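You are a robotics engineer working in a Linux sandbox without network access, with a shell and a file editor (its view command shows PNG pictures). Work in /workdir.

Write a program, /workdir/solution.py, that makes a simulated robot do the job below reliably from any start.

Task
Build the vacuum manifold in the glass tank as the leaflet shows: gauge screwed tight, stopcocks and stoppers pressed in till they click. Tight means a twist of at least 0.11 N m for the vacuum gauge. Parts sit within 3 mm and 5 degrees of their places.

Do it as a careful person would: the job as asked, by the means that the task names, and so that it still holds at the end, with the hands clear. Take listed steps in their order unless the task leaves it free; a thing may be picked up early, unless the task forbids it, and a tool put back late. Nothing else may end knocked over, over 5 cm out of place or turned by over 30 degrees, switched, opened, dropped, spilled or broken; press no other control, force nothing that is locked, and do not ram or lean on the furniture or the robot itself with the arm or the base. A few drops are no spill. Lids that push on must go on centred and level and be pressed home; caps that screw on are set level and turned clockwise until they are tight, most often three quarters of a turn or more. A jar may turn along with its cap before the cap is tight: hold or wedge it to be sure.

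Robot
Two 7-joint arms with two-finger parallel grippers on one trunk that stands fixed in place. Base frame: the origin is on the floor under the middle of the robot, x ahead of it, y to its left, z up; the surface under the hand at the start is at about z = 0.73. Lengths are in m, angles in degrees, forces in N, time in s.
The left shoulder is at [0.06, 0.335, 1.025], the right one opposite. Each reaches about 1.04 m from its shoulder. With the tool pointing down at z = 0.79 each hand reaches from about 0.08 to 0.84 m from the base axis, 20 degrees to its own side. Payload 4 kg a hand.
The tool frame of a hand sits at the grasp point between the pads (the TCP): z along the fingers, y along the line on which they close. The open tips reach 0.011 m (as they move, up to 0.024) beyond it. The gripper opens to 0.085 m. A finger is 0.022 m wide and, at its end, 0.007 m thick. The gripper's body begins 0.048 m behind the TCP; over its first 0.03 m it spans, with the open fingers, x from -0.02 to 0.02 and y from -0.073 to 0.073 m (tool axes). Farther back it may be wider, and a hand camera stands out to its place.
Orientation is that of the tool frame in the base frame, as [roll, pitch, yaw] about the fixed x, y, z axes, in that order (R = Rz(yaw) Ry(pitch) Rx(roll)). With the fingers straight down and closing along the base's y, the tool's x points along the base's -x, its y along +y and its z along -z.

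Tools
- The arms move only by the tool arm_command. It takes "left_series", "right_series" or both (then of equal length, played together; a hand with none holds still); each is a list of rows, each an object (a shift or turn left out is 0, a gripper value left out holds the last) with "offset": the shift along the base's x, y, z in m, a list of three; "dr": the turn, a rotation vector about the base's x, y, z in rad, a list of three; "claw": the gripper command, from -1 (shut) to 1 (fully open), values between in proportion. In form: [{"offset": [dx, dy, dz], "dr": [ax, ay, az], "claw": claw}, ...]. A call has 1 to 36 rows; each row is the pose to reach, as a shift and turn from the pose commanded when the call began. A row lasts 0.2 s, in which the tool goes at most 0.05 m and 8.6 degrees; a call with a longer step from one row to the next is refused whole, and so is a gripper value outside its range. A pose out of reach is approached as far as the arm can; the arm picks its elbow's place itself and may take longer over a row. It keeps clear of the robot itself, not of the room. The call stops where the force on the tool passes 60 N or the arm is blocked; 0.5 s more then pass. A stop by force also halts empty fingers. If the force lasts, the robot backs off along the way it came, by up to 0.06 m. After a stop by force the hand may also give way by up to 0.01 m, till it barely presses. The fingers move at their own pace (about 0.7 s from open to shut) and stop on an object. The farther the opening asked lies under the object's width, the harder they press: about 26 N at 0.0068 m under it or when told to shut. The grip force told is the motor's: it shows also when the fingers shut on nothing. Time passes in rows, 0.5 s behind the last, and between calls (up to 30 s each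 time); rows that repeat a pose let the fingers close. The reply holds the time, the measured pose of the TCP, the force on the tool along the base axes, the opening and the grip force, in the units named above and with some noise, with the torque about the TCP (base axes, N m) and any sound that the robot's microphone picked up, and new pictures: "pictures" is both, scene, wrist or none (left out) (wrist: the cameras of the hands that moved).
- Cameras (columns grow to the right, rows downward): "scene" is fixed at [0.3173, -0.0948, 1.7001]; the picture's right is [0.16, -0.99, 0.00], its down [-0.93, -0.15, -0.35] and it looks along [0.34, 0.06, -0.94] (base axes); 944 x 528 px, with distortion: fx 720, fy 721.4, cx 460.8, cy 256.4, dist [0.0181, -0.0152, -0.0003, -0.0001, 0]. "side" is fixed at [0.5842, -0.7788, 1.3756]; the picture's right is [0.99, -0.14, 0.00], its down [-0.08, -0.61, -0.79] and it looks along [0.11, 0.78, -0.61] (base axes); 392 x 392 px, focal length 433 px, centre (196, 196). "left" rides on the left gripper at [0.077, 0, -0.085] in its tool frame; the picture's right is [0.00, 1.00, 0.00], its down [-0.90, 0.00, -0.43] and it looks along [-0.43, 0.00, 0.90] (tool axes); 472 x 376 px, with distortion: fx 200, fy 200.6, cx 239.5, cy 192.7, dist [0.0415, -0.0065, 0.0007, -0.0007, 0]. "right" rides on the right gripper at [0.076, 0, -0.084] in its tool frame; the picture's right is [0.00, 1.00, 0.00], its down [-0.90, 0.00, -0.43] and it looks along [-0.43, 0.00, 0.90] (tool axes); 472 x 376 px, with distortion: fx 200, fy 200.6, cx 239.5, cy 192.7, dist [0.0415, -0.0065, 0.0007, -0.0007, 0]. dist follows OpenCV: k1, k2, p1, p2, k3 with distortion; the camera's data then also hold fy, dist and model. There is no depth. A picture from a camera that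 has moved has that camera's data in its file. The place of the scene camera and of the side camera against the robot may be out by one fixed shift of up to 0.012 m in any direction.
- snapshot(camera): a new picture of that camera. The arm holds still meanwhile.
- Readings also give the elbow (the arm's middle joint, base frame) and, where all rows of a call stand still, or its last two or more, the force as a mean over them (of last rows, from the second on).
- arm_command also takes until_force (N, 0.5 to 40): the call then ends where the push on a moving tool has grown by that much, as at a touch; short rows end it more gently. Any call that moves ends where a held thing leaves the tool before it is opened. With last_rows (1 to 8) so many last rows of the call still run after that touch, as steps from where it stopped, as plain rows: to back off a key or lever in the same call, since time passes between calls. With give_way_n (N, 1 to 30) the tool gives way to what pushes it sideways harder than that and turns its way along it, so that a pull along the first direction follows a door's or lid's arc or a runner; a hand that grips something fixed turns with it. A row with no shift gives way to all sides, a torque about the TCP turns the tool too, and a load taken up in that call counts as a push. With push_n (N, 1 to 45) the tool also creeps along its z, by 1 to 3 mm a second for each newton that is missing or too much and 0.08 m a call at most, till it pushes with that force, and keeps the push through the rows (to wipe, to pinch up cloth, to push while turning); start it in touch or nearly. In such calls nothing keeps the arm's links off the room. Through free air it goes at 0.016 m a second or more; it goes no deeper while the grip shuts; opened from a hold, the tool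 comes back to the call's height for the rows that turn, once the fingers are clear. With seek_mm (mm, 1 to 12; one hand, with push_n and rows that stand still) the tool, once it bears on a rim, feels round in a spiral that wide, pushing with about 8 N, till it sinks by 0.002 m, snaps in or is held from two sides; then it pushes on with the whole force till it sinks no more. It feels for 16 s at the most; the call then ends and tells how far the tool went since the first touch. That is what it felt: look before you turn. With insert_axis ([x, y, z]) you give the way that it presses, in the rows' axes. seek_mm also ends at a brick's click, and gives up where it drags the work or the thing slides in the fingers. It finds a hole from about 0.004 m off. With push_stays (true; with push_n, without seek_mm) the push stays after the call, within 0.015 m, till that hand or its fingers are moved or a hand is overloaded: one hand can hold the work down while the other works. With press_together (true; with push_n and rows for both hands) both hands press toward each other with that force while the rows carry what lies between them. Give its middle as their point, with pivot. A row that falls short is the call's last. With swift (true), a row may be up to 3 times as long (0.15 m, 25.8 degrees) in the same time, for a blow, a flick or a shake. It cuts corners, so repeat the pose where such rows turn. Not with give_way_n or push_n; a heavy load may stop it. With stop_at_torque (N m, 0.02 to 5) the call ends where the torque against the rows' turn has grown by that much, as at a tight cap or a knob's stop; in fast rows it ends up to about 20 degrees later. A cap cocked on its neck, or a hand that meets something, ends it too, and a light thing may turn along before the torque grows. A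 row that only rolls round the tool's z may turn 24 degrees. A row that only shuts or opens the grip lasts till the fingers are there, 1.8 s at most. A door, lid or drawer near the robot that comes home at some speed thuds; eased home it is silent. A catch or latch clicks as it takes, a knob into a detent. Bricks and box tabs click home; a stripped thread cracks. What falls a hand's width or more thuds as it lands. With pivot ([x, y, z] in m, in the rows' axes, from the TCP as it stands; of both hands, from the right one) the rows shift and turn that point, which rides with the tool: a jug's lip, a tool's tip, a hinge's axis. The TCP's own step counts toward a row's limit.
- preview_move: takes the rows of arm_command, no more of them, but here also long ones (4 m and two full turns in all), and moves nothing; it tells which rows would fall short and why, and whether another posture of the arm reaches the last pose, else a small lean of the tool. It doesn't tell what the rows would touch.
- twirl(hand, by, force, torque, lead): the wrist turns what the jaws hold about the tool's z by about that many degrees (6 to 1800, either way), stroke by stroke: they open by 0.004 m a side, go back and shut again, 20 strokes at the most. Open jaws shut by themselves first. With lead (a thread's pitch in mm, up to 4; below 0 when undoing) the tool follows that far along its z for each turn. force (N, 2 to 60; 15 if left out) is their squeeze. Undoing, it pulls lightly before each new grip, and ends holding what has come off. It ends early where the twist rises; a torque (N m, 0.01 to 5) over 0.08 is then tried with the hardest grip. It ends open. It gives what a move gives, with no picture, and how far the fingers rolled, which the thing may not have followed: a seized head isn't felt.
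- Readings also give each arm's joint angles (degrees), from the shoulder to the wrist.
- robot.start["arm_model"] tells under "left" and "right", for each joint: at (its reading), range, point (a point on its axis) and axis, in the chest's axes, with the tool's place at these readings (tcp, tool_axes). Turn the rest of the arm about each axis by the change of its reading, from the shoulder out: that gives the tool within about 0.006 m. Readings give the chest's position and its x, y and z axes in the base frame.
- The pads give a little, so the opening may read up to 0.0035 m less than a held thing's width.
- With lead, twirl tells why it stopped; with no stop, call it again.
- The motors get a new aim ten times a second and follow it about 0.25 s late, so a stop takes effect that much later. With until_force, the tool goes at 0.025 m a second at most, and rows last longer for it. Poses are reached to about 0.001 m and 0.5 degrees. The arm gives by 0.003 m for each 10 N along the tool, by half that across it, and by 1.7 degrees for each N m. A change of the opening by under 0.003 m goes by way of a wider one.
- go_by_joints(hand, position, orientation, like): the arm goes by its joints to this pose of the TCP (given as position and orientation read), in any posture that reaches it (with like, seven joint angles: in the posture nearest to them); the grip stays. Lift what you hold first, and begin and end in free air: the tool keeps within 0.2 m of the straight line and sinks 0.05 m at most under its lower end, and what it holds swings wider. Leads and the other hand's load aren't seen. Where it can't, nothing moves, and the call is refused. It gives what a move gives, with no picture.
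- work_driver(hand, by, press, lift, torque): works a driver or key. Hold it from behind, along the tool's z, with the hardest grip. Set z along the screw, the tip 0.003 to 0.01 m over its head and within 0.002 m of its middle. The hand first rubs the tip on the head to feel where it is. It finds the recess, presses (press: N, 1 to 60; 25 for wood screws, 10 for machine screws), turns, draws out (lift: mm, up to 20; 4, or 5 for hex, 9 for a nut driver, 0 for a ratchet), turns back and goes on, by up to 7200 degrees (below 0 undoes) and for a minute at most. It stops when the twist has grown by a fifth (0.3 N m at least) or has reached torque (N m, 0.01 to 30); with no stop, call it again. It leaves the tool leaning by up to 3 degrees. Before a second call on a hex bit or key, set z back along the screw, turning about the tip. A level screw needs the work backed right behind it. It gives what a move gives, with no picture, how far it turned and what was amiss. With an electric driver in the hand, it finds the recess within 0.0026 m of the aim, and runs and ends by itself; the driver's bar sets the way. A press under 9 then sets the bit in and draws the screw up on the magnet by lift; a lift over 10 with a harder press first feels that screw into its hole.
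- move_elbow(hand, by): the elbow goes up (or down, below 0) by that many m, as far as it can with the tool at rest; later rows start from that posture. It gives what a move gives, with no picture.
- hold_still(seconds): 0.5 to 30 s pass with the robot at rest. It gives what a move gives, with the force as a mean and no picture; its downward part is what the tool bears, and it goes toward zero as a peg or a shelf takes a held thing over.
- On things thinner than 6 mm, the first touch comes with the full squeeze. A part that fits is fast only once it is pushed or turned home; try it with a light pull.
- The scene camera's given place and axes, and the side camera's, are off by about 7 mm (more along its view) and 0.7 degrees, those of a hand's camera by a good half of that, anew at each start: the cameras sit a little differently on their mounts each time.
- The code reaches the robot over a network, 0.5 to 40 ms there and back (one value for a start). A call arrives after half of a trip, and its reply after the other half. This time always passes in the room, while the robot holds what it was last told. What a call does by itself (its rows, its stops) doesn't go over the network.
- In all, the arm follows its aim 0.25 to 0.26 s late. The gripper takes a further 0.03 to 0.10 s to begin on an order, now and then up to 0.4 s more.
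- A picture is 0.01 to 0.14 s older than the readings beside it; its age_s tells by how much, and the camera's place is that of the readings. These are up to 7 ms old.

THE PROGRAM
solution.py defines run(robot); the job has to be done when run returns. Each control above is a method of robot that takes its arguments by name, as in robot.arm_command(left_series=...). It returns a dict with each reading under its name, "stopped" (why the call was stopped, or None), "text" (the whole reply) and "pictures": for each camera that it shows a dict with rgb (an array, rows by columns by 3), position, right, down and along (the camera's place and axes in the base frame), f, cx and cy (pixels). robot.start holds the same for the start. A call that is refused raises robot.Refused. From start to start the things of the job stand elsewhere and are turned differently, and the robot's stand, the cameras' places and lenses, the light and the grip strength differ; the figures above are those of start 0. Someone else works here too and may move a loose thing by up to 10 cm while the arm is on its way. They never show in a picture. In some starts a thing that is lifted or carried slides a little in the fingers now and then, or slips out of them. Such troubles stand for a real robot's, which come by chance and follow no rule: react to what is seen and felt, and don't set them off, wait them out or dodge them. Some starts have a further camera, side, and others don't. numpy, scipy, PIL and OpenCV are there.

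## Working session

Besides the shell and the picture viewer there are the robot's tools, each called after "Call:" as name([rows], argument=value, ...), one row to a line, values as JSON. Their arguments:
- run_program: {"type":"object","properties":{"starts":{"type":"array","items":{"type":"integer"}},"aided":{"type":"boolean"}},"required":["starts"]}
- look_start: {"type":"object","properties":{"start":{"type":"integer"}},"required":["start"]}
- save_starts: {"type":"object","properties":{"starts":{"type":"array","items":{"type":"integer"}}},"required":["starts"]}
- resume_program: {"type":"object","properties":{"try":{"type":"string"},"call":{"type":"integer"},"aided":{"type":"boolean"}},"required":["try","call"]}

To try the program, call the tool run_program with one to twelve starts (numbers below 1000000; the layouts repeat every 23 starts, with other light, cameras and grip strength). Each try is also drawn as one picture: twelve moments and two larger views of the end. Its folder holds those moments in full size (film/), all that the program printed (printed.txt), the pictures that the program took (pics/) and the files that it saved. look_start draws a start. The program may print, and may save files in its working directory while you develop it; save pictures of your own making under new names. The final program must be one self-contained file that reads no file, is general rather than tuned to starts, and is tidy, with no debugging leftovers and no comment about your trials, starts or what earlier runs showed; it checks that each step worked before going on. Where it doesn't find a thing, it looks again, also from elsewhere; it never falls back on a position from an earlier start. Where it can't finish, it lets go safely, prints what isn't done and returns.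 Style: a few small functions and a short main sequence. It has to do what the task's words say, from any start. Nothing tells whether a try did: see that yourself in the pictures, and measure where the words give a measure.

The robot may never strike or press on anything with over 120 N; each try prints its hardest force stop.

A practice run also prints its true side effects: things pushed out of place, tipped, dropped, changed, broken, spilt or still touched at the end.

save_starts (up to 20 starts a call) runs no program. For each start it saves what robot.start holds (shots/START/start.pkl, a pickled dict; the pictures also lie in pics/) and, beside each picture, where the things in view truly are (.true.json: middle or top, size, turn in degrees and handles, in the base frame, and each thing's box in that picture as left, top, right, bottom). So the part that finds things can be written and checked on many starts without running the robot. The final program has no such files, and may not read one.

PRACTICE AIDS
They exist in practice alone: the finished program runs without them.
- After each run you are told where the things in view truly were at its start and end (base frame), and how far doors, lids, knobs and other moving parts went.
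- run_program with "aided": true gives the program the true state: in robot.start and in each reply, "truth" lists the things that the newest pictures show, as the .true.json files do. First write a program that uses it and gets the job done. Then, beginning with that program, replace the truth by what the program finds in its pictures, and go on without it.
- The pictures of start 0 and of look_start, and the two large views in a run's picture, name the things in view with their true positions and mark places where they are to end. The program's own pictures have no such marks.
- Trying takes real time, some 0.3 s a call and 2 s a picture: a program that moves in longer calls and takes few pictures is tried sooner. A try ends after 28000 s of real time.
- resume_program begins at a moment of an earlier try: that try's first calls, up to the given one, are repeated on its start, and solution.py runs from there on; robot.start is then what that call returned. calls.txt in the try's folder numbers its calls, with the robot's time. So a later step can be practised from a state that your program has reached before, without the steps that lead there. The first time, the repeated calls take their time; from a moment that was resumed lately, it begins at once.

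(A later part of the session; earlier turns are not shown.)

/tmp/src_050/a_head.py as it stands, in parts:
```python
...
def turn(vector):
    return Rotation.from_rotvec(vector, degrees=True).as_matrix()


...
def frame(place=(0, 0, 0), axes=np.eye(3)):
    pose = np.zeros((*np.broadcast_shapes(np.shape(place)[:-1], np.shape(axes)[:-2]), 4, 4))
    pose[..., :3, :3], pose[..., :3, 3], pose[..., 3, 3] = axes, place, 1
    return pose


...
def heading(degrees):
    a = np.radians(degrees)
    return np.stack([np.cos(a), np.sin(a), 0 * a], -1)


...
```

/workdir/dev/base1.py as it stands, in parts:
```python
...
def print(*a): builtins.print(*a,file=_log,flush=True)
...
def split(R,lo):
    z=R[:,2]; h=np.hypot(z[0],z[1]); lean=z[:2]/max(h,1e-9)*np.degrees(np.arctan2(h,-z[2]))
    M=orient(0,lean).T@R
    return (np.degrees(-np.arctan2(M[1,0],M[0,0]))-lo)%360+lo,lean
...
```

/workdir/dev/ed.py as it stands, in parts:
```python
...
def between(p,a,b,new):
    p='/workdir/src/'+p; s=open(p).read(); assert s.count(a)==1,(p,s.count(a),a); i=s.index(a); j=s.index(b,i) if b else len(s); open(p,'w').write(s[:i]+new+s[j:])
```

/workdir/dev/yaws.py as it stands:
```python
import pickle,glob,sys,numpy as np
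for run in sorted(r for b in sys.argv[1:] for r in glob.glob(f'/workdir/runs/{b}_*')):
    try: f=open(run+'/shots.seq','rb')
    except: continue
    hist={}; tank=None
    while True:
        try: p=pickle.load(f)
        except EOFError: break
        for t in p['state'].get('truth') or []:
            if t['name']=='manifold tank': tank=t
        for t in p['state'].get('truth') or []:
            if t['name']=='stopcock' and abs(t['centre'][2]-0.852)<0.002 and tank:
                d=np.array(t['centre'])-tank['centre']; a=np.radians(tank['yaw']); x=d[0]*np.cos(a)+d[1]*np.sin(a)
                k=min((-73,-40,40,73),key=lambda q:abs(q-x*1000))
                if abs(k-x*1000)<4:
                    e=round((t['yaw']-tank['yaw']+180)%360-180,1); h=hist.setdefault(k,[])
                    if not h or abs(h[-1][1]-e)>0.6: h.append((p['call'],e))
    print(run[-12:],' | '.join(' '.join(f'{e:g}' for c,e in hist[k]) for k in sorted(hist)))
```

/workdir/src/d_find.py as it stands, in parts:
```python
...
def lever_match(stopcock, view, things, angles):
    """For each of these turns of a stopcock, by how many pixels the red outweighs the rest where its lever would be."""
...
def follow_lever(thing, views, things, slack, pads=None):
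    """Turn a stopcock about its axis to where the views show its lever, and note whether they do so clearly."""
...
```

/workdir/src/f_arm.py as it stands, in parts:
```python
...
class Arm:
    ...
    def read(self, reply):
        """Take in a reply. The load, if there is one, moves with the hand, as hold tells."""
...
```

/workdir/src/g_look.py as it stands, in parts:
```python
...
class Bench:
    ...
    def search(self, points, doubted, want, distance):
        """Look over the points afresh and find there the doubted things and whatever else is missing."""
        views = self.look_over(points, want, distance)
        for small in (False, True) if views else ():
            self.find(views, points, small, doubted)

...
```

```bash
cd /workdir/runs; for r in 047_* 048_* 050_*; do grep -h "placed stopcock" $r/log.txt | awk -v r=$r '{print r, $0}' | cut -c1-150; done | grep -E "dyaw|False" | sed 's/   */ /g' | head -120
```

```text
047_start56 [331 559] placed stopcock 0.79 True [0.2 0.3 0. ] [ 0. 0. -0.4] T[ 0.4 -0.4 0.5] tilt 0 dyaw 0.4
047_start56 [356 600] placed stopcock 0.92 True [-0.4 0.1 0. ] [0. 0. 0.1] T[-0.3 -0.3 0.5] tilt 0 dyaw -0.7
047_start57 [308 552] placed stopcock 0.85 True [-0.3 -0.1 0. ] [ 0. 0. -0.4] T[ 0.1 -0.5 0.5] tilt 0 dyaw 0.1
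047_start57 [354 619] placed stopcock 0.88 True [-0. 0. 0.] [0. 0. 1.3] T[-0.3 -0.1 0.5] tilt 0 dyaw -0.7
047_start58 [338 571] placed stopcock 0.71 True [0.1 0.1 0. ] [ 0. 0. -0.] T[0.5 0.1 0.5] tilt 0 dyaw -0.4
047_start58 [425 705] placed stopcock 0.89 True [ 0.6 -0. 0. ] [0. 0. 2.] T[0. 0.5 0.5] tilt 0 dyaw -1.6
047_start60 [479 811] placed stopcock 0.84 True [-0. -0.4 0. ] [ 0. 0. -2.2] T[-0.3 0.5 0.5] tilt 0 dyaw 2.2
047_start60 [527 888] placed stopcock 0.91 True [-0.2 -0.1 0. ] [ 0. 0. -0.3] T[-0.5 0.3 0.5] tilt 0 dyaw 0.3
047_start64 [477 817] placed stopcock 0.97 True [-0.1 -0.2 0. ] [ 0. 0. -0.9] T[0.6 0.2 0.5] tilt 0 dyaw 0.8
047_start64 [496 847] placed stopcock 0.85 True [-0.2 -0.2 0. ] [ 0. 0. -23.8] T[0.1 0.1 0.5] tilt 0 dyaw -0.3
047_start64 [506 857] placed stopcock 0.95 True [ 0.1 -0.2 0. ] [0. 0. 2.3] T[0. 0.3 0.5] tilt 0 dyaw -1.4
047_start72 [307 544] placed stopcock 0.89 True [-0.2 -1.1 0. ] [0. 0. 1.4] T[0.2 0.3 0.5] tilt 0 dyaw 1.2
047_start72 [399 713] placed stopcock 0.9 True [ 0.4 -0.1 0. ] [ 0. 0. -2.7] T[-0.4 0.1 0.5] tilt 0 dyaw 3.1
047_start72 [410 724] placed stopcock 0.89 True [0.3 0. 0. ] [ 0. 0. -2.] T[-0.2 0.1 0.5] tilt 0 dyaw 2.4
047_start74 [454 752] placed stopcock 0.82 True [-0.3 0. 0. ] [0. 0. 0.] T[ 0.2 -0.4 0.5] tilt 0 dyaw 0.3
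047_start74 [498 820] placed stopcock 0.84 True [ 0.1 -0.6 0. ] [ 0. 0. -3.] T[-0.4 1. 0.5] tilt 0 dyaw 0.3
047_start74 [510 831] placed stopcock 0.89 True [ 0.1 -0.4 0. ] [ 0. 0. -0.4] T[-0.4 -0.1 0.5] tilt 0 dyaw 1.7
047_start78 [334 557] placed stopcock 0.91 True [-0.1 -0.1 0. ] [0. 0. 0.1] T[0.1 0.5 0.5] tilt 0 dyaw -0.5
047_start78 [360 596] placed stopcock 0.85 True [-1.5 0.8 0. ] [0. 0. 4.2] T[-0. 0.5 0.5] tilt 0 dyaw -2.6
047_start78 [373 612] placed stopcock 0.91 True [-1.5 1.4 0. ] [ 0. 0. -0.9] T[0. 0. 0.5] tilt 0 dyaw 0.5
047_start89 [456 803] placed stopcock 0.81 True [ 0.1 -0.1 0. ] [ 0. 0. -4.6] T[-0. 0.2 0.5] tilt 0 dyaw 1.0
047_start89 [470 817] placed stopcock 0.83 True [ 0.3 -0.1 0. ] [ 0. 0. -0.5] T[-0.3 0.3 0.5] tilt 0 dyaw 0.9
047_start89 [562 942] placed stopcock 0.87 True [-0.9 -0.7 0. ] [0. 0. 1.1] T[-0.3 0.1 0.5] tilt 0 dyaw -0.8
047_start90 [327 589] placed stopcock 0.9 True [ 0.1 -0.3 0. ] [ 0. 0. -0.] T[0.2 0.2 0.5] tilt 0 dyaw -0.9
047_start90 [372 655] placed stopcock 0.85 True [-0.2 -0.4 0. ] [ 0. 0. -3.7] T[-0.4 0.6 0.5] tilt 0 dyaw 0.8
047_start90 [385 668] placed stopcock 0.84 True [-0. -0.4 0. ] [ 0. 0. -0.] T[ 0.4 -0.2 0.5] tilt 0 dyaw -0.9
048_start116 [375 665] placed stopcock 0.98 True [-0.4 0.2 0. ] [ 0. 0. -0.5] T[0.2 0.6 0.5] tilt 0 dyaw 1.9
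048_start116 [437 745] placed stopcock 0.86 True [-0.3 -0.3 0. ] [ 0. 0. -1.2] T[-0. 0. 0.5] tilt 0 dyaw -0.3
048_start117 [389 663] placed stopcock 0.92 True [ 0.2 -0.6 0. ] [ 0. 0. -1.] T[-0.9 0.1 0.5] tilt 0 dyaw 1.3
048_start117 [412 694] placed stopcock 0.9 True [-0.9 -0.2 0. ] [0. 0. 3.6] T[ 0.2 -0.4 0.5] tilt 0 dyaw -0.8
048_start117 [423 710] placed stopcock 0.87 True [-0.5 -0.3 0. ] [0. 0. 0.7] T[-0.2 -0.4 0.5] tilt 0 dyaw -1.0
048_start119 [469 771] placed stopcock 0.81 True [-0.3 -0.2 0. ] [ 0. 0. -0.7] T[0.8 0.6 0.5] tilt 0 dyaw 0.5
048_start119 [560 905] placed stopcock 0.6 True [0.1 0.2 0. ] [0. 0. 4.1] T[0.7 0.3 0.5] tilt 0 dyaw 0.6
048_start119 [576 924] placed stopcock 0.85 True [0.7 0.3 0. ] [0. 0. 1.9] T[-0.9 0.2 0.5] tilt 0 dyaw 0.8
048_start121 [347 593] placed stopcock 0.89 True [-0.1 -0.2 0. ] [0. 0. 0.5] T[ 0.5 -0. 0.5] tilt 0 dyaw -1.2
048_start121 [370 628] placed stopcock 0.76 True [-0.2 -0.6 0. ] [ 0. 0. -0.3] T[-0.1 0.4 0.5] tilt 0 dyaw 1.5
048_start123 [318 571] placed stopcock 0.82 True [-0.1 0.2 0. ] [ 0. 0. -0.2] T[ 0.2 -0.5 0.5] tilt 0 dyaw 0.1
048_start123 [473 821] placed stopcock 0.67 True [-0.6 -0.7 0. ] [0. 0. 2.3] T[ 0.7 -0. 0.5] tilt 0 dyaw 0.7
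048_start128 [411 678] placed stopcock 0.85 True [0.9 0.5 0. ] [0. 0. 1.1] T[ 0.3 -0.5 0.5] tilt 0 dyaw -1.6
048_start128 [431 706] placed stopcock 0.88 True [ 1.2 -0. 0. ] [ 0. 0. -1.4] T[-0.4 0.9 0.5] tilt 0 dyaw 0.9
048_start130 [341 599] placed stopcock 0.86 True [-0. -0.5 0. ] [0. 0. 1.1] T[-0.2 0.7 0.5] tilt 0 dyaw 0.6
048_start130 [363 631] placed stopcock 0.9 True [-0.6 -0.2 0. ] [ 0. 0. -0.3] T[0.5 0.4 0.5] tilt 0 dyaw 1.1
048_start131 [340 572] placed stopcock 0.96 True [-0.3 -0.6 0. ] [0. 0. 0.] T[0.4 0.2 0.5] tilt 0 dyaw -0.8
048_start131 [371 618] placed stopcock 0.91 True [-0.2 -0.2 0. ] [ 0. 0. -1.6] T[ 0.3 -0.3 0.5] tilt 0 dyaw 1.9
048_start132 [341 592] placed stopcock 0.82 True [-0.1 -0.2 0. ] [ 0. 0. -3.8] T[0.3 0.6 0.5] tilt 0 dyaw 1.0
048_start132 [354 604] placed stopcock 0.75 True [ 0.5 -0.1 0. ] [0. 0. 1.5] T[-0.3 -0.2 0.5] tilt 0 dyaw -1.3
048_start132 [396 672] placed stopcock 0.76 True [0. 0.3 0. ] [0. 0. 2.9] T[0.1 0.3 0.5] tilt 0 dyaw -1.9
048_start132 [418 694] placed stopcock 0.72 True [0.4 0.1 0. ] [ 0. 0. -2.2] T[-0.3 0.2 0.5] tilt 0 dyaw 2.2
048_start137 [308 558] placed stopcock 0.85 True [-0.6 -0.6 0. ] [ 0. 0. -0.4] T[-0.1 -0.1 0.5] tilt 0 dyaw -0.3
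048_start137 [381 669] placed stopcock 0.91 True [ 0.5 -0. 0. ] [ 0. 0. -1.2] T[0.1 0.4 0.5] tilt 0 dyaw 0.1
050_start138 [482 852] placed stopcock 0.82 True [-0.5 0. 0. ] [ 0. 0. -0.3] T[-0.5 0.1 0.5] tilt 0 dyaw 0.3
050_start138 [526 921] placed stopcock 0.76 True [-0.6 -0.3 0. ] [ 0. 0. -0.8] T[ 0.5 -0.3 0.5] tilt 0 dyaw 0.8
050_start139 [397 702] placed stopcock 0.92 True [0.3 0.2 0. ] [0. 0. 1.3] T[-0.3 0.3 0.5] tilt 0 dyaw 1.3
050_start139 [446 769] placed stopcock 0.81 True [ 0.4 -0.4 0. ] [0. 0. 2.6] T[0.5 0.6 0.5] tilt 0 dyaw 0.2
050_start139 [461 786] placed stopcock 0.88 True [ 0.3 -0.3 0. ] [0. 0. 0.4] T[-0.4 0.4 0.5] tilt 0 dyaw 0.3
050_start140 [387 647] placed stopcock 0.91 True [ 0.6 -0.1 0. ] [ 0. 0. -2.1] T[0.3 0.2 0.5] tilt 0 dyaw 0.5
050_start140 [410 678] placed stopcock 0.89 True [ 0.3 -0.4 0. ] [ 0. 0. -0.7] T[ 0.1 -0. 0.5] tilt 0 dyaw -0.2
050_start141 [305 518] placed stopcock 0.81 True [-0.3 -0.9 0. ] [ 0. 0. -1.3] T[-0.4 0.7 0.5] tilt 0 dyaw 0.4
050_start141 [465 764] placed stopcock 0.68 True [-0.3 -0.7 0. ] [ 0. 0. -2.4] T[-0.2 0.2 0.5] tilt 0 dyaw 0.3
050_start142 [373 646] placed stopcock 0.98 True [-0.6 0.1 0. ] [0. 0. 0.6] T[ 0.1 -0.1 0.5] tilt 0 dyaw -0.7
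050_start142 [443 756] placed stopcock 0.8 True [-0.1 -0.3 0. ] [0. 0. 1.5] T[0.6 0.2 0.5] tilt 0 dyaw 1.2
050_start143 [465 763] placed stopcock 0.77 True [-0.2 -0.1 0. ] [0. 0. 1.1] T[-0.1 0.3 0.5] tilt 0 dyaw 0.2
050_start143 [511 831] placed stopcock 0.83 True [-0.2 -0.2 0. ] [0. 0. 0.7] T[ 0. -0.4 0.5] tilt 0 dyaw 0.6
050_start144 [312 556] placed stopcock 0.79 True [-0.2 0.9 0. ] [0. 0. 0.4] T[-0.4 -0. 1.5] tilt 0 dyaw -0.7
050_start144 [325 569] placed stopcock 0.89 True [-0.6 0.3 0. ] [ 0. 0. -0.4] T[-0.1 0.5 0.5] tilt 0 dyaw -0.8
050_start144 [347 603] placed stopcock 0.82 True [-0.3 0.2 0. ] [ 0. 0. -23.3] T[ 0.8 -0.2 0.5] tilt 0 dyaw -2.2
050_start144 [358 614] placed stopcock 0.78 True [ 0. -0.1 0. ] [0. 0. 1.1] T[-0.3 0.3 0.5] tilt 0 dyaw 1.4
050_start145 [437 761] placed stopcock 0.86 True [ 0.3 -0.6 0. ] [0. 0. 3.4] T[-0. -0.6 0.5] tilt 0 dyaw -1.7
050_start145 [451 779] placed stopcock 0.93 True [-1.1 -1.1 0. ] [ 0. 0. -0.] T[0.3 0. 0.5] tilt 0 dyaw -1.3
050_start145 [495 841] placed stopcock 0.73 True [-0.4 -0. 0. ] [ 0. 0. -3.5] T[0.4 0.3 0.5] tilt 0 dyaw 0.8
050_start145 [507 853] placed stopcock 0.94 True [-0.7 -0.5 0. ] [ 0. 0. -0.3] T[-0.2 -0.4 0.5] tilt 0 dyaw -0.4
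050_start146 [316 560] placed stopcock 0.91 True [-0.3 0.1 0. ] [ 0. 0. -0.7] T[ 0.6 -0.3 0.5] tilt 0 dyaw 0.6
050_start146 [335 589] placed stopcock 0.83 True [-0.4 -0. 0. ] [0. 0. 0.4] T[-0.4 -0.3 0.5] tilt 0 dyaw -0.5
050_start147 [367 573] placed stopcock 0.93 True [0.2 0.1 0. ] [ 0. 0. -1.6] T[0.1 0. 0.5] tilt 0 dyaw 1.3
050_start147 [396 614] placed stopcock 0.91 True [-0.1 -0.3 0. ] [ 0. 0. -1.8] T[-0.1 0.3 0.5] tilt 0 dyaw 1.6
```

```bash
cd /workdir; cat src/c_view.py
```

```text
# ---------------------------------------------------------------- pictures

def camera_pose(picture):
    axes = np.column_stack([picture[k] for k in ('right', 'down', 'along')])
    return frame(np.array(picture['position']) * 1000, Rotation.from_matrix(axes).as_matrix())


class View:
    """A picture from a hand's camera with the lens's distortion taken out. The camera is said to ride in its
    socket on the tool; mount is the shift and turn by which it sits otherwise; tone is how it shows the table."""

    def __init__(self, hand, picture, tool, opening, socket, mount, tone):
        lens = np.array([[picture['f'], 0, picture['cx'] - 0.5],
                         [0, picture.get('fy', picture['f']), picture['cy'] - 0.5], [0, 0, 1]])
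        size = picture['rgb'].shape[1::-1]
        maps = cv2.initUndistortRectifyMap(lens, np.array(picture.get('dist', [0] * 5), float), None, lens, size,
                                           cv2.CV_32FC1)
        self.rgb = cv2.remap(picture['rgb'], *maps, cv2.INTER_CUBIC, borderMode=cv2.BORDER_REPLICATE)
        self.valid = (maps[0] > 1) & (maps[0] < size[0] - 2) & (maps[1] > 1) & (maps[1] < size[1] - 2)
        self.hand, self.lens, self.smooth = hand, lens, cv2.GaussianBlur(np.float32(self.rgb), (0, 0), 0.5)
        self.given, self.tool, self.tone = tool @ socket, tool, tone
        self.remount(mount)
        self.valid &= ~self.fingers(tool, opening)

    def fingers(self, tool, opening):
        """The pixels that the hand itself may cover."""
        tip, half = fingertip(opening), opening / 2
        pad = [(11, half, tip), (11, half + 8, tip), (-11, half, tip), (11, half, tip - 38), (11, half + 14, tip - 25)]
        links = [(12, half + 1, tip - 36), (14, half + 24, tip - 28), (14, 80, -48), (14, 80, -80), (20, 9, -62)]
        palm = [(20, 0, -48), (20, 40, -48), (20, 40, -80), (20, 0, -80)]
        mask = np.zeros(self.valid.shape, np.uint8)
        for corners, side in itertools.product((pad, links, palm), (-1, 1)):
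            pixels = self.pixels(apply(tool, np.multiply(corners, [1, side, 1])))
            cv2.fillConvexPoly(mask, cv2.convexHull(np.int32(pixels)), 1)
        return cv2.dilate(mask, np.ones((5, 5))) > 0

    def remount(self, mount):
        self.mount, self.pose = mount, self.given @ frame(mount[:3], turn(mount[3:]))
        self.eye, self.on_hand = self.pose[:3, 3], inv(self.tool) @ self.pose

    def in_hand(self):
        """The same view in the frame of the tool."""
        view = copy.copy(self)
        view.pose, view.eye = self.on_hand, self.on_hand[:3, 3]
        return view

    def shows(self, points, things):
        return self.sees(self.pixels(points)) & ~hidden(self.eye, points, things)

    def pixels(self, points, pose=None):
        seen = local(self.pose if pose is None else pose, points) @ self.lens.T
        return seen[..., :2] / np.maximum(seen[..., 2:], 1)

    def bearings(self, pixels):
        return unit(np.c_[pixels, np.ones(len(pixels))] @ inv(self.lens).T)

    def rays(self, pixels):
        return self.bearings(pixels) @ self.pose[:3, :3].T

    def sees(self, pixels):
        column, row = np.moveaxis(np.rint(np.clip(pixels, 0, np.array(self.valid.shape[::-1]) - 1)).astype(int), -1, 0)
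        return self.valid[row, column]

    def worth(self, points, distance, pose=None):
        """How well the camera, here or at the given poses, sees each point: 1 from within that distance."""
        far = norm(local(self.pose if pose is None else pose, points))
        return self.sees(self.pixels(points, pose)) * np.minimum(distance / far, 1) ** 3


def sample(image, pixels):
    rows = np.float32(pixels).reshape(len(pixels), -1, 2)
    return cv2.remap(image, rows, None, cv2.INTER_LINEAR).reshape(pixels.shape[:-1] + image.shape[2:])


def find_edges(view, thing, things, reach):
    """For the thing's visible edge points: the point, the way in space in which a shift of 1 mm moves it by
    the most pixels across its edge, how many pixels off the picture has that edge, and how strong it is."""
    points, along = thing.shape.outline(local(thing.pose, view.eye))
    points, along = apply(thing.pose, points), along @ thing.pose[:3, :3].T
    keep = view.shows(points, [thing] + [t for t in things if t is not thing])
    points, along = points[keep], along[keep]
    if not len(points):
        return np.zeros((0, 8))
    pixels = view.pixels(points)
    across = unit(view.pixels(points + along * 0.1) - pixels)[:, ::-1] * [1, -1]
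    gain = np.sum((view.pixels(points[:, None] + np.eye(3) * 0.1) - pixels[:, None]) * across[:, None], -1) * 10
    steps = np.arange(-reach - 1, reach + 1.1, 0.5)
    profile = sample(view.smooth, pixels[:, None] + across[:, None] * steps[:, None])
    slope, steps = norm(profile[:, 2:] - profile[:, :-2]), steps[1:-1]
    before, here, after = slope[:, :-2], slope[:, 1:-1], slope[:, 2:]
    peaks = here * (here >= before) * (here > after)
    best = np.arange(len(points)), np.argmax(peaks * np.exp(-(steps[1:-1] / reach) ** 2), 1)
    between = (after - before)[best] / np.maximum((2 * here - before - after)[best], 1e-3) / 4
    return np.c_[points, gain, steps[1:-1][best[1]] + np.clip(between, -0.3, 0.3), peaks[best]]


def slopes_of(rows, about):
    """How many pixels each edge point moves for a shift along, and a turn about, x, y and z."""
    return np.c_[rows[:, 3:6], np.radians(np.cross(rows[:, :3] - about, rows[:, 3:6]))]


def best_step(slopes, rows, reach, moved=0):
    """The step that best closes the offsets of the edges, strays aside, and how well each edge then agrees."""
    off, strength, step = rows[:, 6], np.minimum(rows[:, 7] / 20, 1), np.zeros(slopes.shape[1])
    for width in (reach, reach / 2, reach / 3):
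        weights = strength ** 2 / (1 + ((off - slopes @ step) / width) ** 2) ** 2
        step = np.linalg.solve(slopes.T * weights @ slopes + np.eye(len(step)), slopes.T @ (weights * off) - moved)
    return step, strength * (np.abs(off - slopes @ step) < 0.8)


def fit(thing, views, things, slack, reaches=(4, 3, 2, 1.5), pads=None):
    """Move the thing, by the motions in slack, till its edges lie on those of the pictures. Returns the share
    of its edges that the pictures show: if it is large or held between pads, the lesser of two directions'."""
    about, moved = thing.middle if pads is None else pads, 0
    for reach in reaches:
        rows = np.concatenate([find_edges(view, thing, things, reach) for view in views])
        if len(rows) < 12:
            return 0
        step, agreement = best_step(slopes_of(rows, about) @ slack.T, rows, reach, moved)
        shift, turning = np.split(step @ slack, 2)
        thing.pose, moved, about = shifted(turned(thing.pose, turning, about), shift), moved + step, about + shift
    if thing.shape.small and pads is None:
        return agreement.mean()
    across = (unit(rows[:, 3:6]) @ (views[0] if thing.shape.small else thing).pose[:3, :2]) ** 2
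    return min((agreement @ across + 5 * agreement.mean()) / (across.sum(0) + 5))


def best_fit(thing, starts, views, things, pads=None):
    """A copy of the thing, fitted from the best of these pairs of a pose and a slack; a far move counts against one."""
    options = [Thing(thing.kind, pose) for pose, _ in starts]
    for option, (_, slack) in zip(options, starts):
        option.score = fit(option, views, things, slack, pads=pads)
        option.score -= np.interp(norm(option.skin - thing.skin).max(), (1.5, 6, 40), (0, 0.08, 0.25))
    return max(options, key=lambda option: option.score)


def nearest_views(views, point, things, count):
    return sorted((v for v in views if v.shows(point[None], things)[0]), key=lambda v: norm(v.eye - point))[:count]


def refine(views, things):
    """Fit the places of the things and the mounts of the cameras, all at once, to the views."""
    usual, slacks = np.array([2, 2, 2, 0.2, 0.2, 0.2]), [slack_of(thing) for thing in things]
    cuts = np.cumsum([6, 6] + [len(slack) for slack in slacks])
    for reach in (3, 2, 1.5, 1.5):
        rows, slopes = [], []
        for i, thing in enumerate(things):
            for view in nearest_views(views, thing.middle, [t for t in things if t is not thing], 10):
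                rows.append(find_edges(view, thing, things, reach))
                slopes.append(np.zeros((len(rows[-1]), cuts[-1])))
                parts, axes = np.split(slopes[-1], cuts, 1), np.kron(np.eye(2), view.pose[:3, :3])
                parts[list(HANDS).index(view.hand)][:] = -slopes_of(rows[-1], view.eye) @ axes * usual
                parts[2 + i][:] = slopes_of(rows[-1], thing.middle) @ slacks[i].T
        steps = np.split(best_step(np.concatenate(slopes), np.concatenate(rows), reach)[0], cuts)
        for view in views:
            view.remount(view.mount + steps[list(HANDS).index(view.hand)] * usual)
        for thing, slack, step in zip(things, slacks, steps[2:]):
            thing.pose = shifted(turned(thing.pose, (step @ slack)[3:], thing.middle), (step @ slack)[:3])


def matches(views):
    """Features that two views share: the views' numbers, the two bearings and how exact they are."""
    sift = cv2.SIFT_create(contrastThreshold=0.015, enable_precise_upscale=True)
    found = [sift.detectAndCompute(cv2.cvtColor(v.rgb, cv2.COLOR_RGB2GRAY), np.uint8(v.valid)) for v in views]
    rows = []
    for i, j in itertools.combinations(range(len(views)), 2):
        for best, second in cv2.BFMatcher().knnMatch(found[i][1], found[j][1], k=2):
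            if best.distance < 0.75 * second.distance:
                a, b = found[i][0][best.queryIdx], found[j][0][best.trainIdx]
                rows.append((i, j, *views[i].bearings([a.pt])[0], *views[j].bearings([b.pt])[0],
                             norm([1.4, a.size / 4, b.size / 4]) / views[i].lens[0, 0]))
    rows = np.array(rows)
    return rows[:, 0].astype(int), rows[:, 1].astype(int), rows[:, 2:5], rows[:, 5:8], rows[:, 8]


def calibrate(views):
    """Work out how each camera truly sits on its hand. Returns the places of the features that tell it."""
    i, j, a, b, blur = matches(views)

    def rays(mounts):
        for view in views:
            view.remount(dict(zip(HANDS, mounts.reshape(2, 6)))[view.hand])
        poses = np.array([view.pose for view in views])
        return (poses[i, :3, 3], poses[j, :3, 3] - poses[i, :3, 3],
                np.einsum('nij,nj->ni', poses[i, :3, :3], a), np.einsum('nij,nj->ni', poses[j, :3, :3], b))

    def misses(mounts):
        _, base, one, two = rays(mounts)
        first, second = np.cross(unit(base), one), np.cross(unit(base), two)
        return np.sum(first * two, 1) / np.sqrt(np.sum(first ** 2 + second ** 2, 1) / 2 + 1e-9) / blur

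    mounts, usual = np.zeros(12), np.tile([6, 6, 6, 0.6, 0.6, 0.6], 2)
    for gate in (15, 3, 0.8):
        good = np.abs(misses(mounts)) < gate
        mounts = least_squares(lambda m: np.r_[misses(m)[good], 0.2 * m / usual], mounts, loss='cauchy',
                               f_scale=gate / 4, x_scale=usual).x
    eye, base, one, two = rays(mounts)
    normal = np.cross(one, two)
    far = np.sum(np.cross(base, two) * normal, 1) / np.maximum(norm(normal) ** 2, 1e-9)
    return (eye + one * far[:, None])[good & (far > 50) & (norm(normal) > 0.15)]
```

```bash
cd /workdir/dev; sed -i "s/f'{e:g}'/f'{e:g}@{c}'/" yaws.py; python3 yaws.py 047 048 050 | grep -E "start(78|132|119|141|145|131|139|147) "; grep -E "MOVE|placed|TROUBLE" ../runs/048_start132/log.txt | sed -n '14,60p' | cut -c1-140
```

```text
/047_start78 -1@334 1@610 | 1@360 -1@373 -2@610
048_start119 0@469 | 5@560 3@576 4@850
048_start131 -1@340 0@416 | 0@371 1@395 -2@457
048_start132 -3@341 0@354 -3@468 | 1@396 0@409
050_start139 2@397 3@446 2@461 | 2@446 0@461
050_start141 -2@305 | -3@465 -4@556
050_start145 1@437 -2@451 -1@507 | -4@495 -2@507
050_start147 -1@367 -2@553 | -1@396 -2@553
[300 522] MOVE stopcock [546.4 -92.4 746.5] 0 left 2.5 lean 0 open 25.5 36.5 to seat
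[320 555]    placed stopcock 0.81 True [-0.5 -0.   0. ] [ 0.   0.  -1.1] T?
[321 555] MOVE stopcock [ 586.5 -105.1  746.5] 0 left 5.2 lean 0 open 36.5 36.5 to seat
[341 592]    placed stopcock 0.82 True [-0.1 -0.2  0. ] [ 0.   0.  -3.8] T[0.3 0.6 0.5] tilt 0 dyaw 1.0
[354 604]    placed stopcock 0.75 True [ 0.5 -0.1  0. ] [0.  0.  1.5] T[-0.3 -0.2  0.5] tilt 0 dyaw -1.3
[357 609] MOVE stopcock [ 673.9 -251.   753.2] 0 right 5.6 lean 0 open 36.5 36.5 to seat
[377 644]    placed stopcock 0.83 True [-0.  -0.7  0. ] [ 0.   0.  -0.5] T?
[378 644] MOVE stopcock [ 758.8 -146.9  746.5] 0 right 6.1 lean 8 open 36.5 36.5 to seat
[396 672]    placed stopcock 0.76 True [0.  0.3 0. ] [0.  0.  2.9] T[0.1 0.3 0.5] tilt 0 dyaw -1.9
[418 694]    placed stopcock 0.72 True [0.4 0.1 0. ] [ 0.   0.  -2.2] T[-0.3  0.2  0.5] tilt 0 dyaw 2.2
[420 699] MOVE orange [626.1 348.5 764.9] 0 left 0.6 lean 0 open 41.4 41.4 to seat
[441 727]    placed orange 0.61 True [-0.  -0.1  0. ] [0. 0. 0.] T[-0.1 -0.3  0.1] tilt 0
[442 727] MOVE green [753.7 276.8 764.9] 0 left 1.8 lean 0 open 41.4 41.4 to seat
[468 760]    placed green 0.55 True [-0.6  0.5  0. ] [0. 0. 0.] T[-0.1  0.3  0.1] tilt 0
[469 760] MOVE purple [844.  290.5 764.9] 0 left 4.4 lean 25 open 41.4 41.4 to seat
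[491 791]    placed purple 0.74 True [0.  0.1 0. ] [0. 0. 0.] T[-0.4  0.4  0.1] tilt 0
[492 791] MOVE yellow [497.5 246.4 764.9] 0 left 2.6 lean 8 open 41.4 41.4 to seat
[513 819]    placed yellow 0.74 True [-0.1 -0.2  0. ] [0. 0. 0.] T[-0.2 -0.   0.1] tilt 0
[514 819] MOVE stopper [452.7 -70.6 739.3] 0 left 2.2 lean 0 open 39.8 39.8 to seat
[534 854]    placed stopper 0.57 True [0.4 0.  0. ] [0. 0. 0.] T?
[535 854] MOVE stopper [452.7 180.6 739.3] 0 left 2.6 lean 0 open 39.8 39.8 to seat
[555 887]    placed stopper 0.49 True [-0.3  0.4  0. ] [0. 0. 0.] T?
[556 887] MOVE stopper [564.3   6.8 739.3] 0 left 4.2 lean 8 open 39.8 39.8 to seat
[575 922]    placed stopper 0.74 True [-0.2  0.2  0. ] [0. 0. 0.] T[0.2 0.1 0.7] tilt 0
[578 926] MOVE stopper [ 786.7 -285.6  739.3] 0 right 5.0 lean 8 open 39.8 39.8 to seat
[596 953]    placed stopper 0.65 True [0.1 0.4 0. ] [0. 0. 0.] T?
[609 970]    placed stopper 0.66 True [ 0.  -0.3  0. ] [0. 0. 0.] T?
[609 970]    placed stopper 0.61 True [-0.5 -0.2  0. ] [0. 0. 0.] T?
[609 970]    placed stopper 0.66 True [0.5 0.1 0. ] [0. 0. 0.] T[-0.5  0.1  0.7] tilt 0
[609 970]    placed stopper 0.73 True [ 0.2 -0.4  0. ] [0. 0. 0.] T?
```

```bash
cd /workdir/runs; python3 - <<'E'
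import glob,re
for r in sorted(glob.glob('0[3-5]*_start*')):
    try: L=open(r+'/log.txt').read().split('\n')
    except: continue
    for i,l in enumerate(L):
        m=re.search(r'TROUBLE the (\w+) slipped',l)
        if m and 'TROUBLE' not in L[i-1]:
            k=m.group(1)
            mv=[x for x in L[:i] if 'MOVE' in x][-1:]
            last=[x for x in L[:i] if ' arm ' in x][-2:]
            f=[x for x in L[i:i+400] if f'found {k}' in x][:3]
            print(r,k, (mv[0].split(k)[1][:24] if mv and k in mv[0] else ''), '| at', [re.search(r'arm (\d+)',x).group(1)+' '+re.search(r'p (\[.*?\])',x).group(1)+(' '+re.search(r'row \d+',x).group(0) if 'row ' in x and re.search(r'row \d+',x) else '') for x in last], '| found', [re.search(r'(\[.*?\] \d+)',x.split('found')[1]).group(1) for x in f])
E
```

```text
033_start8 gasket  [446.1  82.5 735.5] 0 l | at ['7 [593.1  71.1 880.2]', '14 [362.7 409.3 998. ] row 13'] | found []
033_start9 gauge  [448.  -58.9 750. ] 0 l | at ['3 [447.5 -59.  795.3]', '10 [565.1 -10.8 886.4] row 8'] | found ['[453.8 -46.  745.9] 61']
035_start5 cover  [ 584.2 -182.5  739. ]  | at ['3 [ 583.7 -179.7  776.9]', '10 [605.4 -33.9 860.3] row 8'] | found ['[ 559.7 -177.   739. ] 0']
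040_start11 rack  [497.7 254.6 769.8] 0 l | at ['25 [670.4  22.8 923. ]', '17 [602.7 163.5 940.5] row 6'] | found []
040_start15 gasket  [520.1  77.  735.5] 0 l | at ['3 [519.4  51.6 776.4]', '26 [541.6  51.3 859.3] row 8'] | found ['[511.1  64.  735.5] 0']
041_start42 gauge  [556.6  -9.4 750. ] 0 r | at ['3 [555.7 -10.  796.6]', '11 [ 616.7 -160.7  882.4] row 10'] | found ['[ 571.4 -141.7  750. ] 180', '[ 571.6 -141.5  750. ] 180']
041_start42 gasket  [546.5  34.5 735.5] 0 l | at ['3 [546.6  33.4 776. ]', '25 [601.1  -4.5 881.5] row 25'] | found ['[549.  -14.3 735.5] 0', '[549.6 -14.3 735.5] 0', '[549.2 -13.9 735.5] 0']
041_start53 gasket  [505.6  53.7 735.5] 0 l | at ['1 [505.7  77.6 755.3]', '3 [505.2  77.9 775.3] row 3'] | found ['[506.4  55.6 735.5] 0']
041_start53 gasket  [506.4  55.6 735.5] 0 l | at ['2 [690.3  60.  862.3]', '24 [675.7  61.8 853.6] row 22'] | found []
041_start55 gasket  [532.1  42.6 735.5] 0 l | at ['3 [531.8  42.5 775.3]', '6 [635.3  82.7 883.2] row 6'] | found ['[602.6  90.  735.5] 0', '[600.7  91.3 735.5] 0']
041_start67 stopper  [530.4 340.1 739.3] 0 l | at ['1 [531.2 339.8 765.7]', '3 [531.  339.8 783.7]'] | found ['[568.9 231.6 739.3] 0', '[662.1 136.2 852.7] 89', '[614.1 124.6 743.3] 0']
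046_start65 tube  [652.  234.4 771. ] 0 l | at ['1 [651.6 231.8 822.1]', '5 [651.4 230.8 866.1]'] | found ['[680.3 252.2 743.5] 0', '[652.1 270.2 771. ] 0', '[652.  306.4 771. ] 0']
046_start65 gauge  [556.5  -9.4 750. ] 0 r | at ['3 [556.5  -8.5 797.1]', '11 [ 591.9 -100.   881. ] row 7'] | found ['[550.3 -16.4 744.5] 57', '[550.2 -16.7 744.5] 54']
047_start64 gauge  [ 736.1 -285.2  750. ]  | at ['1 [ 735.2 -284.1  776.6]', '3 [ 735.  -284.   795.7] row 3'] | found ['[ 720.8 -301.9  748.9] 91', '[ 721.1 -302.   748.7] 91', '[669.1  32.4 862.9] 90']
047_start64 stopper  [508.   11.  738.6] 92  | at ['3 [504.   12.4 779.9]', '17 [524.6 -48.9 905.6] row 13'] | found ['[500.8 -38.8 739.3] 180', '[501.2 -39.4 739.3] 180', '[ 547.3 -120.4  738.7] 89']
048_start117 purple  [553.1 249.8 764.9] 0 l | at ['1 [555.2 250.7 808.2]', '3 [554.7 251.9 828.1]'] | found ['[580.4 263.5 739.4] 89', '[579.8 264.1 738.9] 89', '[580.4 263.6 739.5] 91']
048_start123 stopcock  [456.3 -96.9 746.5] 0 l | at ['3 [457.2 -97.6 799.7]', '11 [621.4  64.5 942.8] row 11'] | found ['[562.9  66.6 737.7] 90', '[563.1  66.6 737.2] 91']
048_start123 purple  [877.2 322.3 764.9] 0 l | at ['3 [870.5 323.2 827.7]', '15 [738.  139.4 942.2] row 11'] | found ['[777.2 232.5 738.2] 89', '[776.7 232.5 738.9] 89', '[777.1 232.4 738.6] 90']
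048_start128 cover  [ 520. -195.  739.] 0 r | at ['3 [ 520.3 -219.5  778.6]', '25 [ 524.6 -187.4  860.9] row 7'] | found ['[ 533.2 -202.4  739. ] 0']
049_start117 purple  [553.1 249.8 764.9] 0 l | at ['1 [554.3 251.5 808.3]', '3 [554.6 250.  829.2]'] | found ['[575.2 269.5 738.7] 87', '[575.3 269.4 739. ] 87', '[482.5 104.7 738.7] 87']
050_start138 gauge  [522.5  34.6 748.9] 91  | at ['3 [521.6  55.4 779.2]', '27 [543.   42.8 863.6] row 8'] | found ['[521.8   2.1 743.7] 56', '[522.4   2.6 743.6] 55']
```

```bash
cd /workdir/runs; python3 - <<'E'
import glob,re
tot=0;n=0
for r in sorted(glob.glob('04[1-9]_start*')+glob.glob('050_start*')):
    try: L=open(r+'/log.txt').read().split('\n')
    except: continue
    n+=1; out=[]
    for i,l in enumerate(L):
        m=re.search(r'\] +([lr]) arm \d+ .*p \[ *([-\d.]+) +([-\d.]+) +([-\d.]+) *\] w ([\d.]+)',l)
        if m and abs(float(m.group(3)))>540 and float(m.group(2))<420:
            prev=[x for x in L[max(0,i-6):i] if 'TROUBLE' in x]
            hold=[x for x in L[max(0,i-25):i] if ' hold ' in x]
            if prev and hold and 'slipped' not in prev[-1]: out.append(hold[-1].split('hold')[1].split()[0]+':'+prev[-1].split('TROUBLE')[1][:40])
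    tot+=len(out)
    if out: print(r,out)
print(n,tot)
E
grep -B12 -A3 "rack slipped" 040_start11/log.txt | cut -c1-200 | head -40;  grep -B12 -A3 "gasket slipped" 033_start8/log.txt | cut -c1-200 | head -30
```

```text
046_start89 ['rack: the tank was not where it had been', 'stopper: there is no way to take the stopper to ']
56 2
[345 582]    l arm 3 until_force=7 p [675.1  20.7 922.9] w 14.0 F [-0.3, 0.0, -0.3] Mz 0.04
[346 589]    l arm 32 until_force=15 p [682.7  16.7 909.4] w 14.0 F [0.2, 0.1, -2.0] Mz 0.0 q [ 20  69 -48  20  44  96 145] el 1.18
[346 589]    edge [ 1.1 -0.1 -5.1] [-0.2 -0.3 -0.2]
[347 593]    l arm 16 until_force=4 p [683.   17.8 834.3] w 14.0 F [0.7, -0.3, -1.4] Mz 0.01 q [ 17  72 -47  30  44  86 141] el 1.16
[348 594]    l arm 6 until_force=4 p [683.8  17.8 834. ] w 14.0 F [0.4, 0.3, 0.2] Mz -0.02 stopped in row 5 (left hand): the force on the tool changed 
[349 596]    l arm 6 push_n=3 give_way_n=1 p [683.8  17.8 833.9] w 14.0 F [0.6, 0.4, 3.1] Mz 0.02
[350 598]    l arm 6 until_force=4 p [683.7  17.9 833.9] w 14.0 F [0.0, -0.7, 0.9] Mz -0.02 stopped in row 5 (left hand): the force on the tool changed 
[351 600]    l arm 6 push_n=3 give_way_n=1 p [683.2  18.3 834. ] w 14.0 F [-0.3, 0.9, 2.3] Mz -0.01
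[351 600]    left 3.5 off [-0.   0.9] 0
[352 605]    l arm 25 p [670.4  22.8 923. ] w 14.4 F [0.0, -2.8, -1.3] Mz -0.07 q [ 18  66 -47  25  41  95 144] el 1.2
[352 605] TROUBLE the rack did not go in
[353 607]    l arm 17 p [602.7 163.5 940.5] w 0.1 F [0.9, -0.5, 1.3] Mz 0.0 q [ -5  48 -49  66  35  79 116] el 1.31 stopped in row 6 (left hand): the held thing left the tool; the commanded pose is no
[353 607] TROUBLE the rack slipped out of the fingers
[355 610]    l arm 13 p [542.  115.3 855.7] w 0.1 F [1.1, 0.4, 0.0] Mz 0.02 q [42 48 -8 90 56 68  6] el 1.3
[356 610]   snap 107 left
[358 613]    l arm 14 p [532.5  97.9 855.4] w 0.1 F [-0.3, 1.0, 0.0] Mz 0.01 q [ 56  48  11  88  41  61 -85] el 1.3
[666 1015]    seen * gasket 0.9 was 0.88 [ 0.  -0.2  0. ] 0.1 T[ 0.1 -0.4 -0.5] tilt 0 dyaw 0.4
[667 1016]    l arm 3 p [446.5  81.7 756.6] w 82.9 F [-0.5, -0.1, 0.4] Mz -0.02 stops so far: 3, the hardest at 60 N
[668 1017]    l arm 2 until_force=4 p [445.5  81.7 754.6] w 82.9 F [-0.1, 0.7, -0.2] Mz -0.02 stops so far: 3, the hardest at 60 N
[669 1018]    l arm 2 p [445.8  81.9 756.1] w 82.9 F [0.4, -0.8, 0.1] Mz 0.02 stops so far: 3, the hardest at 60 N
[670 1020]    l arm 1 p [446.1  81.9 756.5] w 59.7 F [-0.4, -0.2, 3.4] Mz 0.03 stops so far: 3, the hardest at 60 N
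[671 1021]    l arm 3 p [446.5  83.8 775.8] w 59.7 F [0.2, 0.2, -1.1] Mz 0.02 stops so far: 3, the hardest at 60 N
[672 1023]    l arm 7 p [593.1  71.1 880.2] w 59.7 F [0.4, -0.3, -1.0] Mz -0.02 stops so far: 3, the hardest at 60 N
[673 1023]   snap 170 left
[673 1023]    hold gasket 0.83 change [-0.3 -0.1  0.1] [-0.  -0.1  0.1] was T[-0.3  0.3 -0.2] tilt 0 dyaw 0.2 is T[-0.4  0.1 -0.1] tilt 0 dyaw 0.3
[673 1023]    seen * tank 0.03 was 0.79 [-1.3 -0.4  0. ] 0.4 T?
[673 1023] TROUBLE the tank was not where it had been
[675 1026]    l arm 14 p [362.7 409.3 998. ] w 0.0 F [1.7, -0.7, 0.9] Mz 0.0 q [-16   4  -1 111   0  64  67] el 1.45 heard: thud stops so far: 3, the hardest at 60 N stopped in row 13 (left hand): the
[675 1026] TROUBLE the gasket slipped out of the fingers
[677 1030]    l arm 16 p [330.7 318.3 857.2] w 0.0 F [-0.4, 0.1, -0.1] Mz 0.04 q [  36   34   -8  126   44   61 -104] el 1.37 heard: thud, thud stops so far: 3, the hardest at 60 N
[678 1030]   snap 171 left
[680 1031]    l arm 3 p [332.7 325.6 899. ] w 0.0 F [0.0, 0.2, 0.8] Mz -0.01 stops so far: 3, the hardest at 60 N
```

```bash
cd /workdir/dev; cp -r ../src ../src_051; cat > e1.py <<'E'
from ed import *
between('d_find.py','def follow_lever(','            thing.pose = thing.pose @ frame(axes=turn(Z * best))','''def follow_lever(thing, views, things, slack, pads=None):
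    """Turn a stopcock about its axis to where the views show its lever, and note whether they do so exactly.
    Between the pads it cannot turn far."""
    if thing.kind == 'stopcock':
        angles = np.arange(-180, 180, 4) if pads is None else np.arange(-72, 73, 4)
        match = sum(lever_match(thing, view, things, angles) for view in views) - np.minimum(np.abs(angles) / 20, 4)
        best = angles[np.argmax(match)]
        thing.exact = match.max() > max(match[heading(angles) @ heading(best) < 0.97].max(), 0) + 8
        if thing.exact or pads is None and match.max() > max(match[np.abs(angles) < 30].max(), 0) + 5:
''')
E
cat ed.py; cat ../src/a_head.py | sed -n 1,94p
```

```text
def sub(p,a,b):
    p='/workdir/src/'+p; s=open(p).read(); assert s.count(a)==1,(p,s.count(a),a); open(p,'w').write(s.replace(a,b))
def between(p,a,b,new):
    p='/workdir/src/'+p; s=open(p).read(); assert s.count(a)==1,(p,s.count(a),a); i=s.index(a); j=s.index(b,i) if b else len(s); open(p,'w').write(s[:i]+new+s[j:])
"""Build the vacuum manifold. Lengths are in mm, angles in degrees, poses are 4 x 4 matrices."""
import contextlib
import copy
import functools
import itertools
import re
from collections import Counter, namedtuple

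import cv2
import numpy as np
from numpy.linalg import inv
from scipy import ndimage
from scipy.optimize import least_squares
from scipy.spatial import KDTree
from scipy.spatial.transform import Rotation, Slerp

X, Y, Z = np.eye(3)
HANDS = {'left': 1, 'right': -1}


# ---------------------------------------------------------------- geometry

def norm(v):
    return np.linalg.norm(v, axis=-1)


def unit(v):
    return np.asarray(v, float) / np.maximum(norm(v), 1e-9)[..., None]


def turn(vector):
    return Rotation.from_rotvec(vector, degrees=True).as_matrix()


def turn_of(matrix):
    return Rotation.from_matrix(matrix).as_rotvec(degrees=True)


def frame(place=(0, 0, 0), axes=np.eye(3)):
    pose = np.zeros((*np.broadcast_shapes(np.shape(place)[:-1], np.shape(axes)[:-2]), 4, 4))
    pose[..., :3, :3], pose[..., :3, 3], pose[..., 3, 3] = axes, place, 1
    return pose


def shifted(pose, by):
    return frame(by) @ pose


def turned(pose, vector, about):
    return frame(about, turn(vector)) @ shifted(pose, -np.asarray(about))


def apply(pose, points):
    place = pose[..., None, :3, 3] if np.ndim(points) > 1 else pose[..., :3, 3]
    return points @ np.swapaxes(pose[..., :3, :3], -1, -2) + place


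def local(pose, points):
    return apply(inv(pose), points)


def tilt(pose):
    return np.degrees(np.arccos(np.clip(pose[..., 2, 2], -1, 1)))


def gap(a, b):
    """The shift and the turn that lead from pose a to pose b."""
    return b[..., :3, 3] - a[..., :3, 3], turn_of(b[..., :3, :3] @ np.swapaxes(a[..., :3, :3], -1, -2))


def ramp(value, low, high):
    return np.clip((value - low) / (high - low), 0, 1)


def bearing(v):
    return np.degrees(np.arctan2(v[..., 1], v[..., 0]))


def heading(degrees):
    a = np.radians(degrees)
    return np.stack([np.cos(a), np.sin(a), 0 * a], -1)


def spread(low, high, step):
    return np.linspace(low, high, int(np.ceil(abs(high - low) / step)) + 1)


def batches(items, size=100):
    return np.array_split(items, len(items) // size + 1)


def lattice(*ranges):
    return np.stack(np.meshgrid(*ranges, indexing='ij'), -1).reshape(-1, len(ranges))
```

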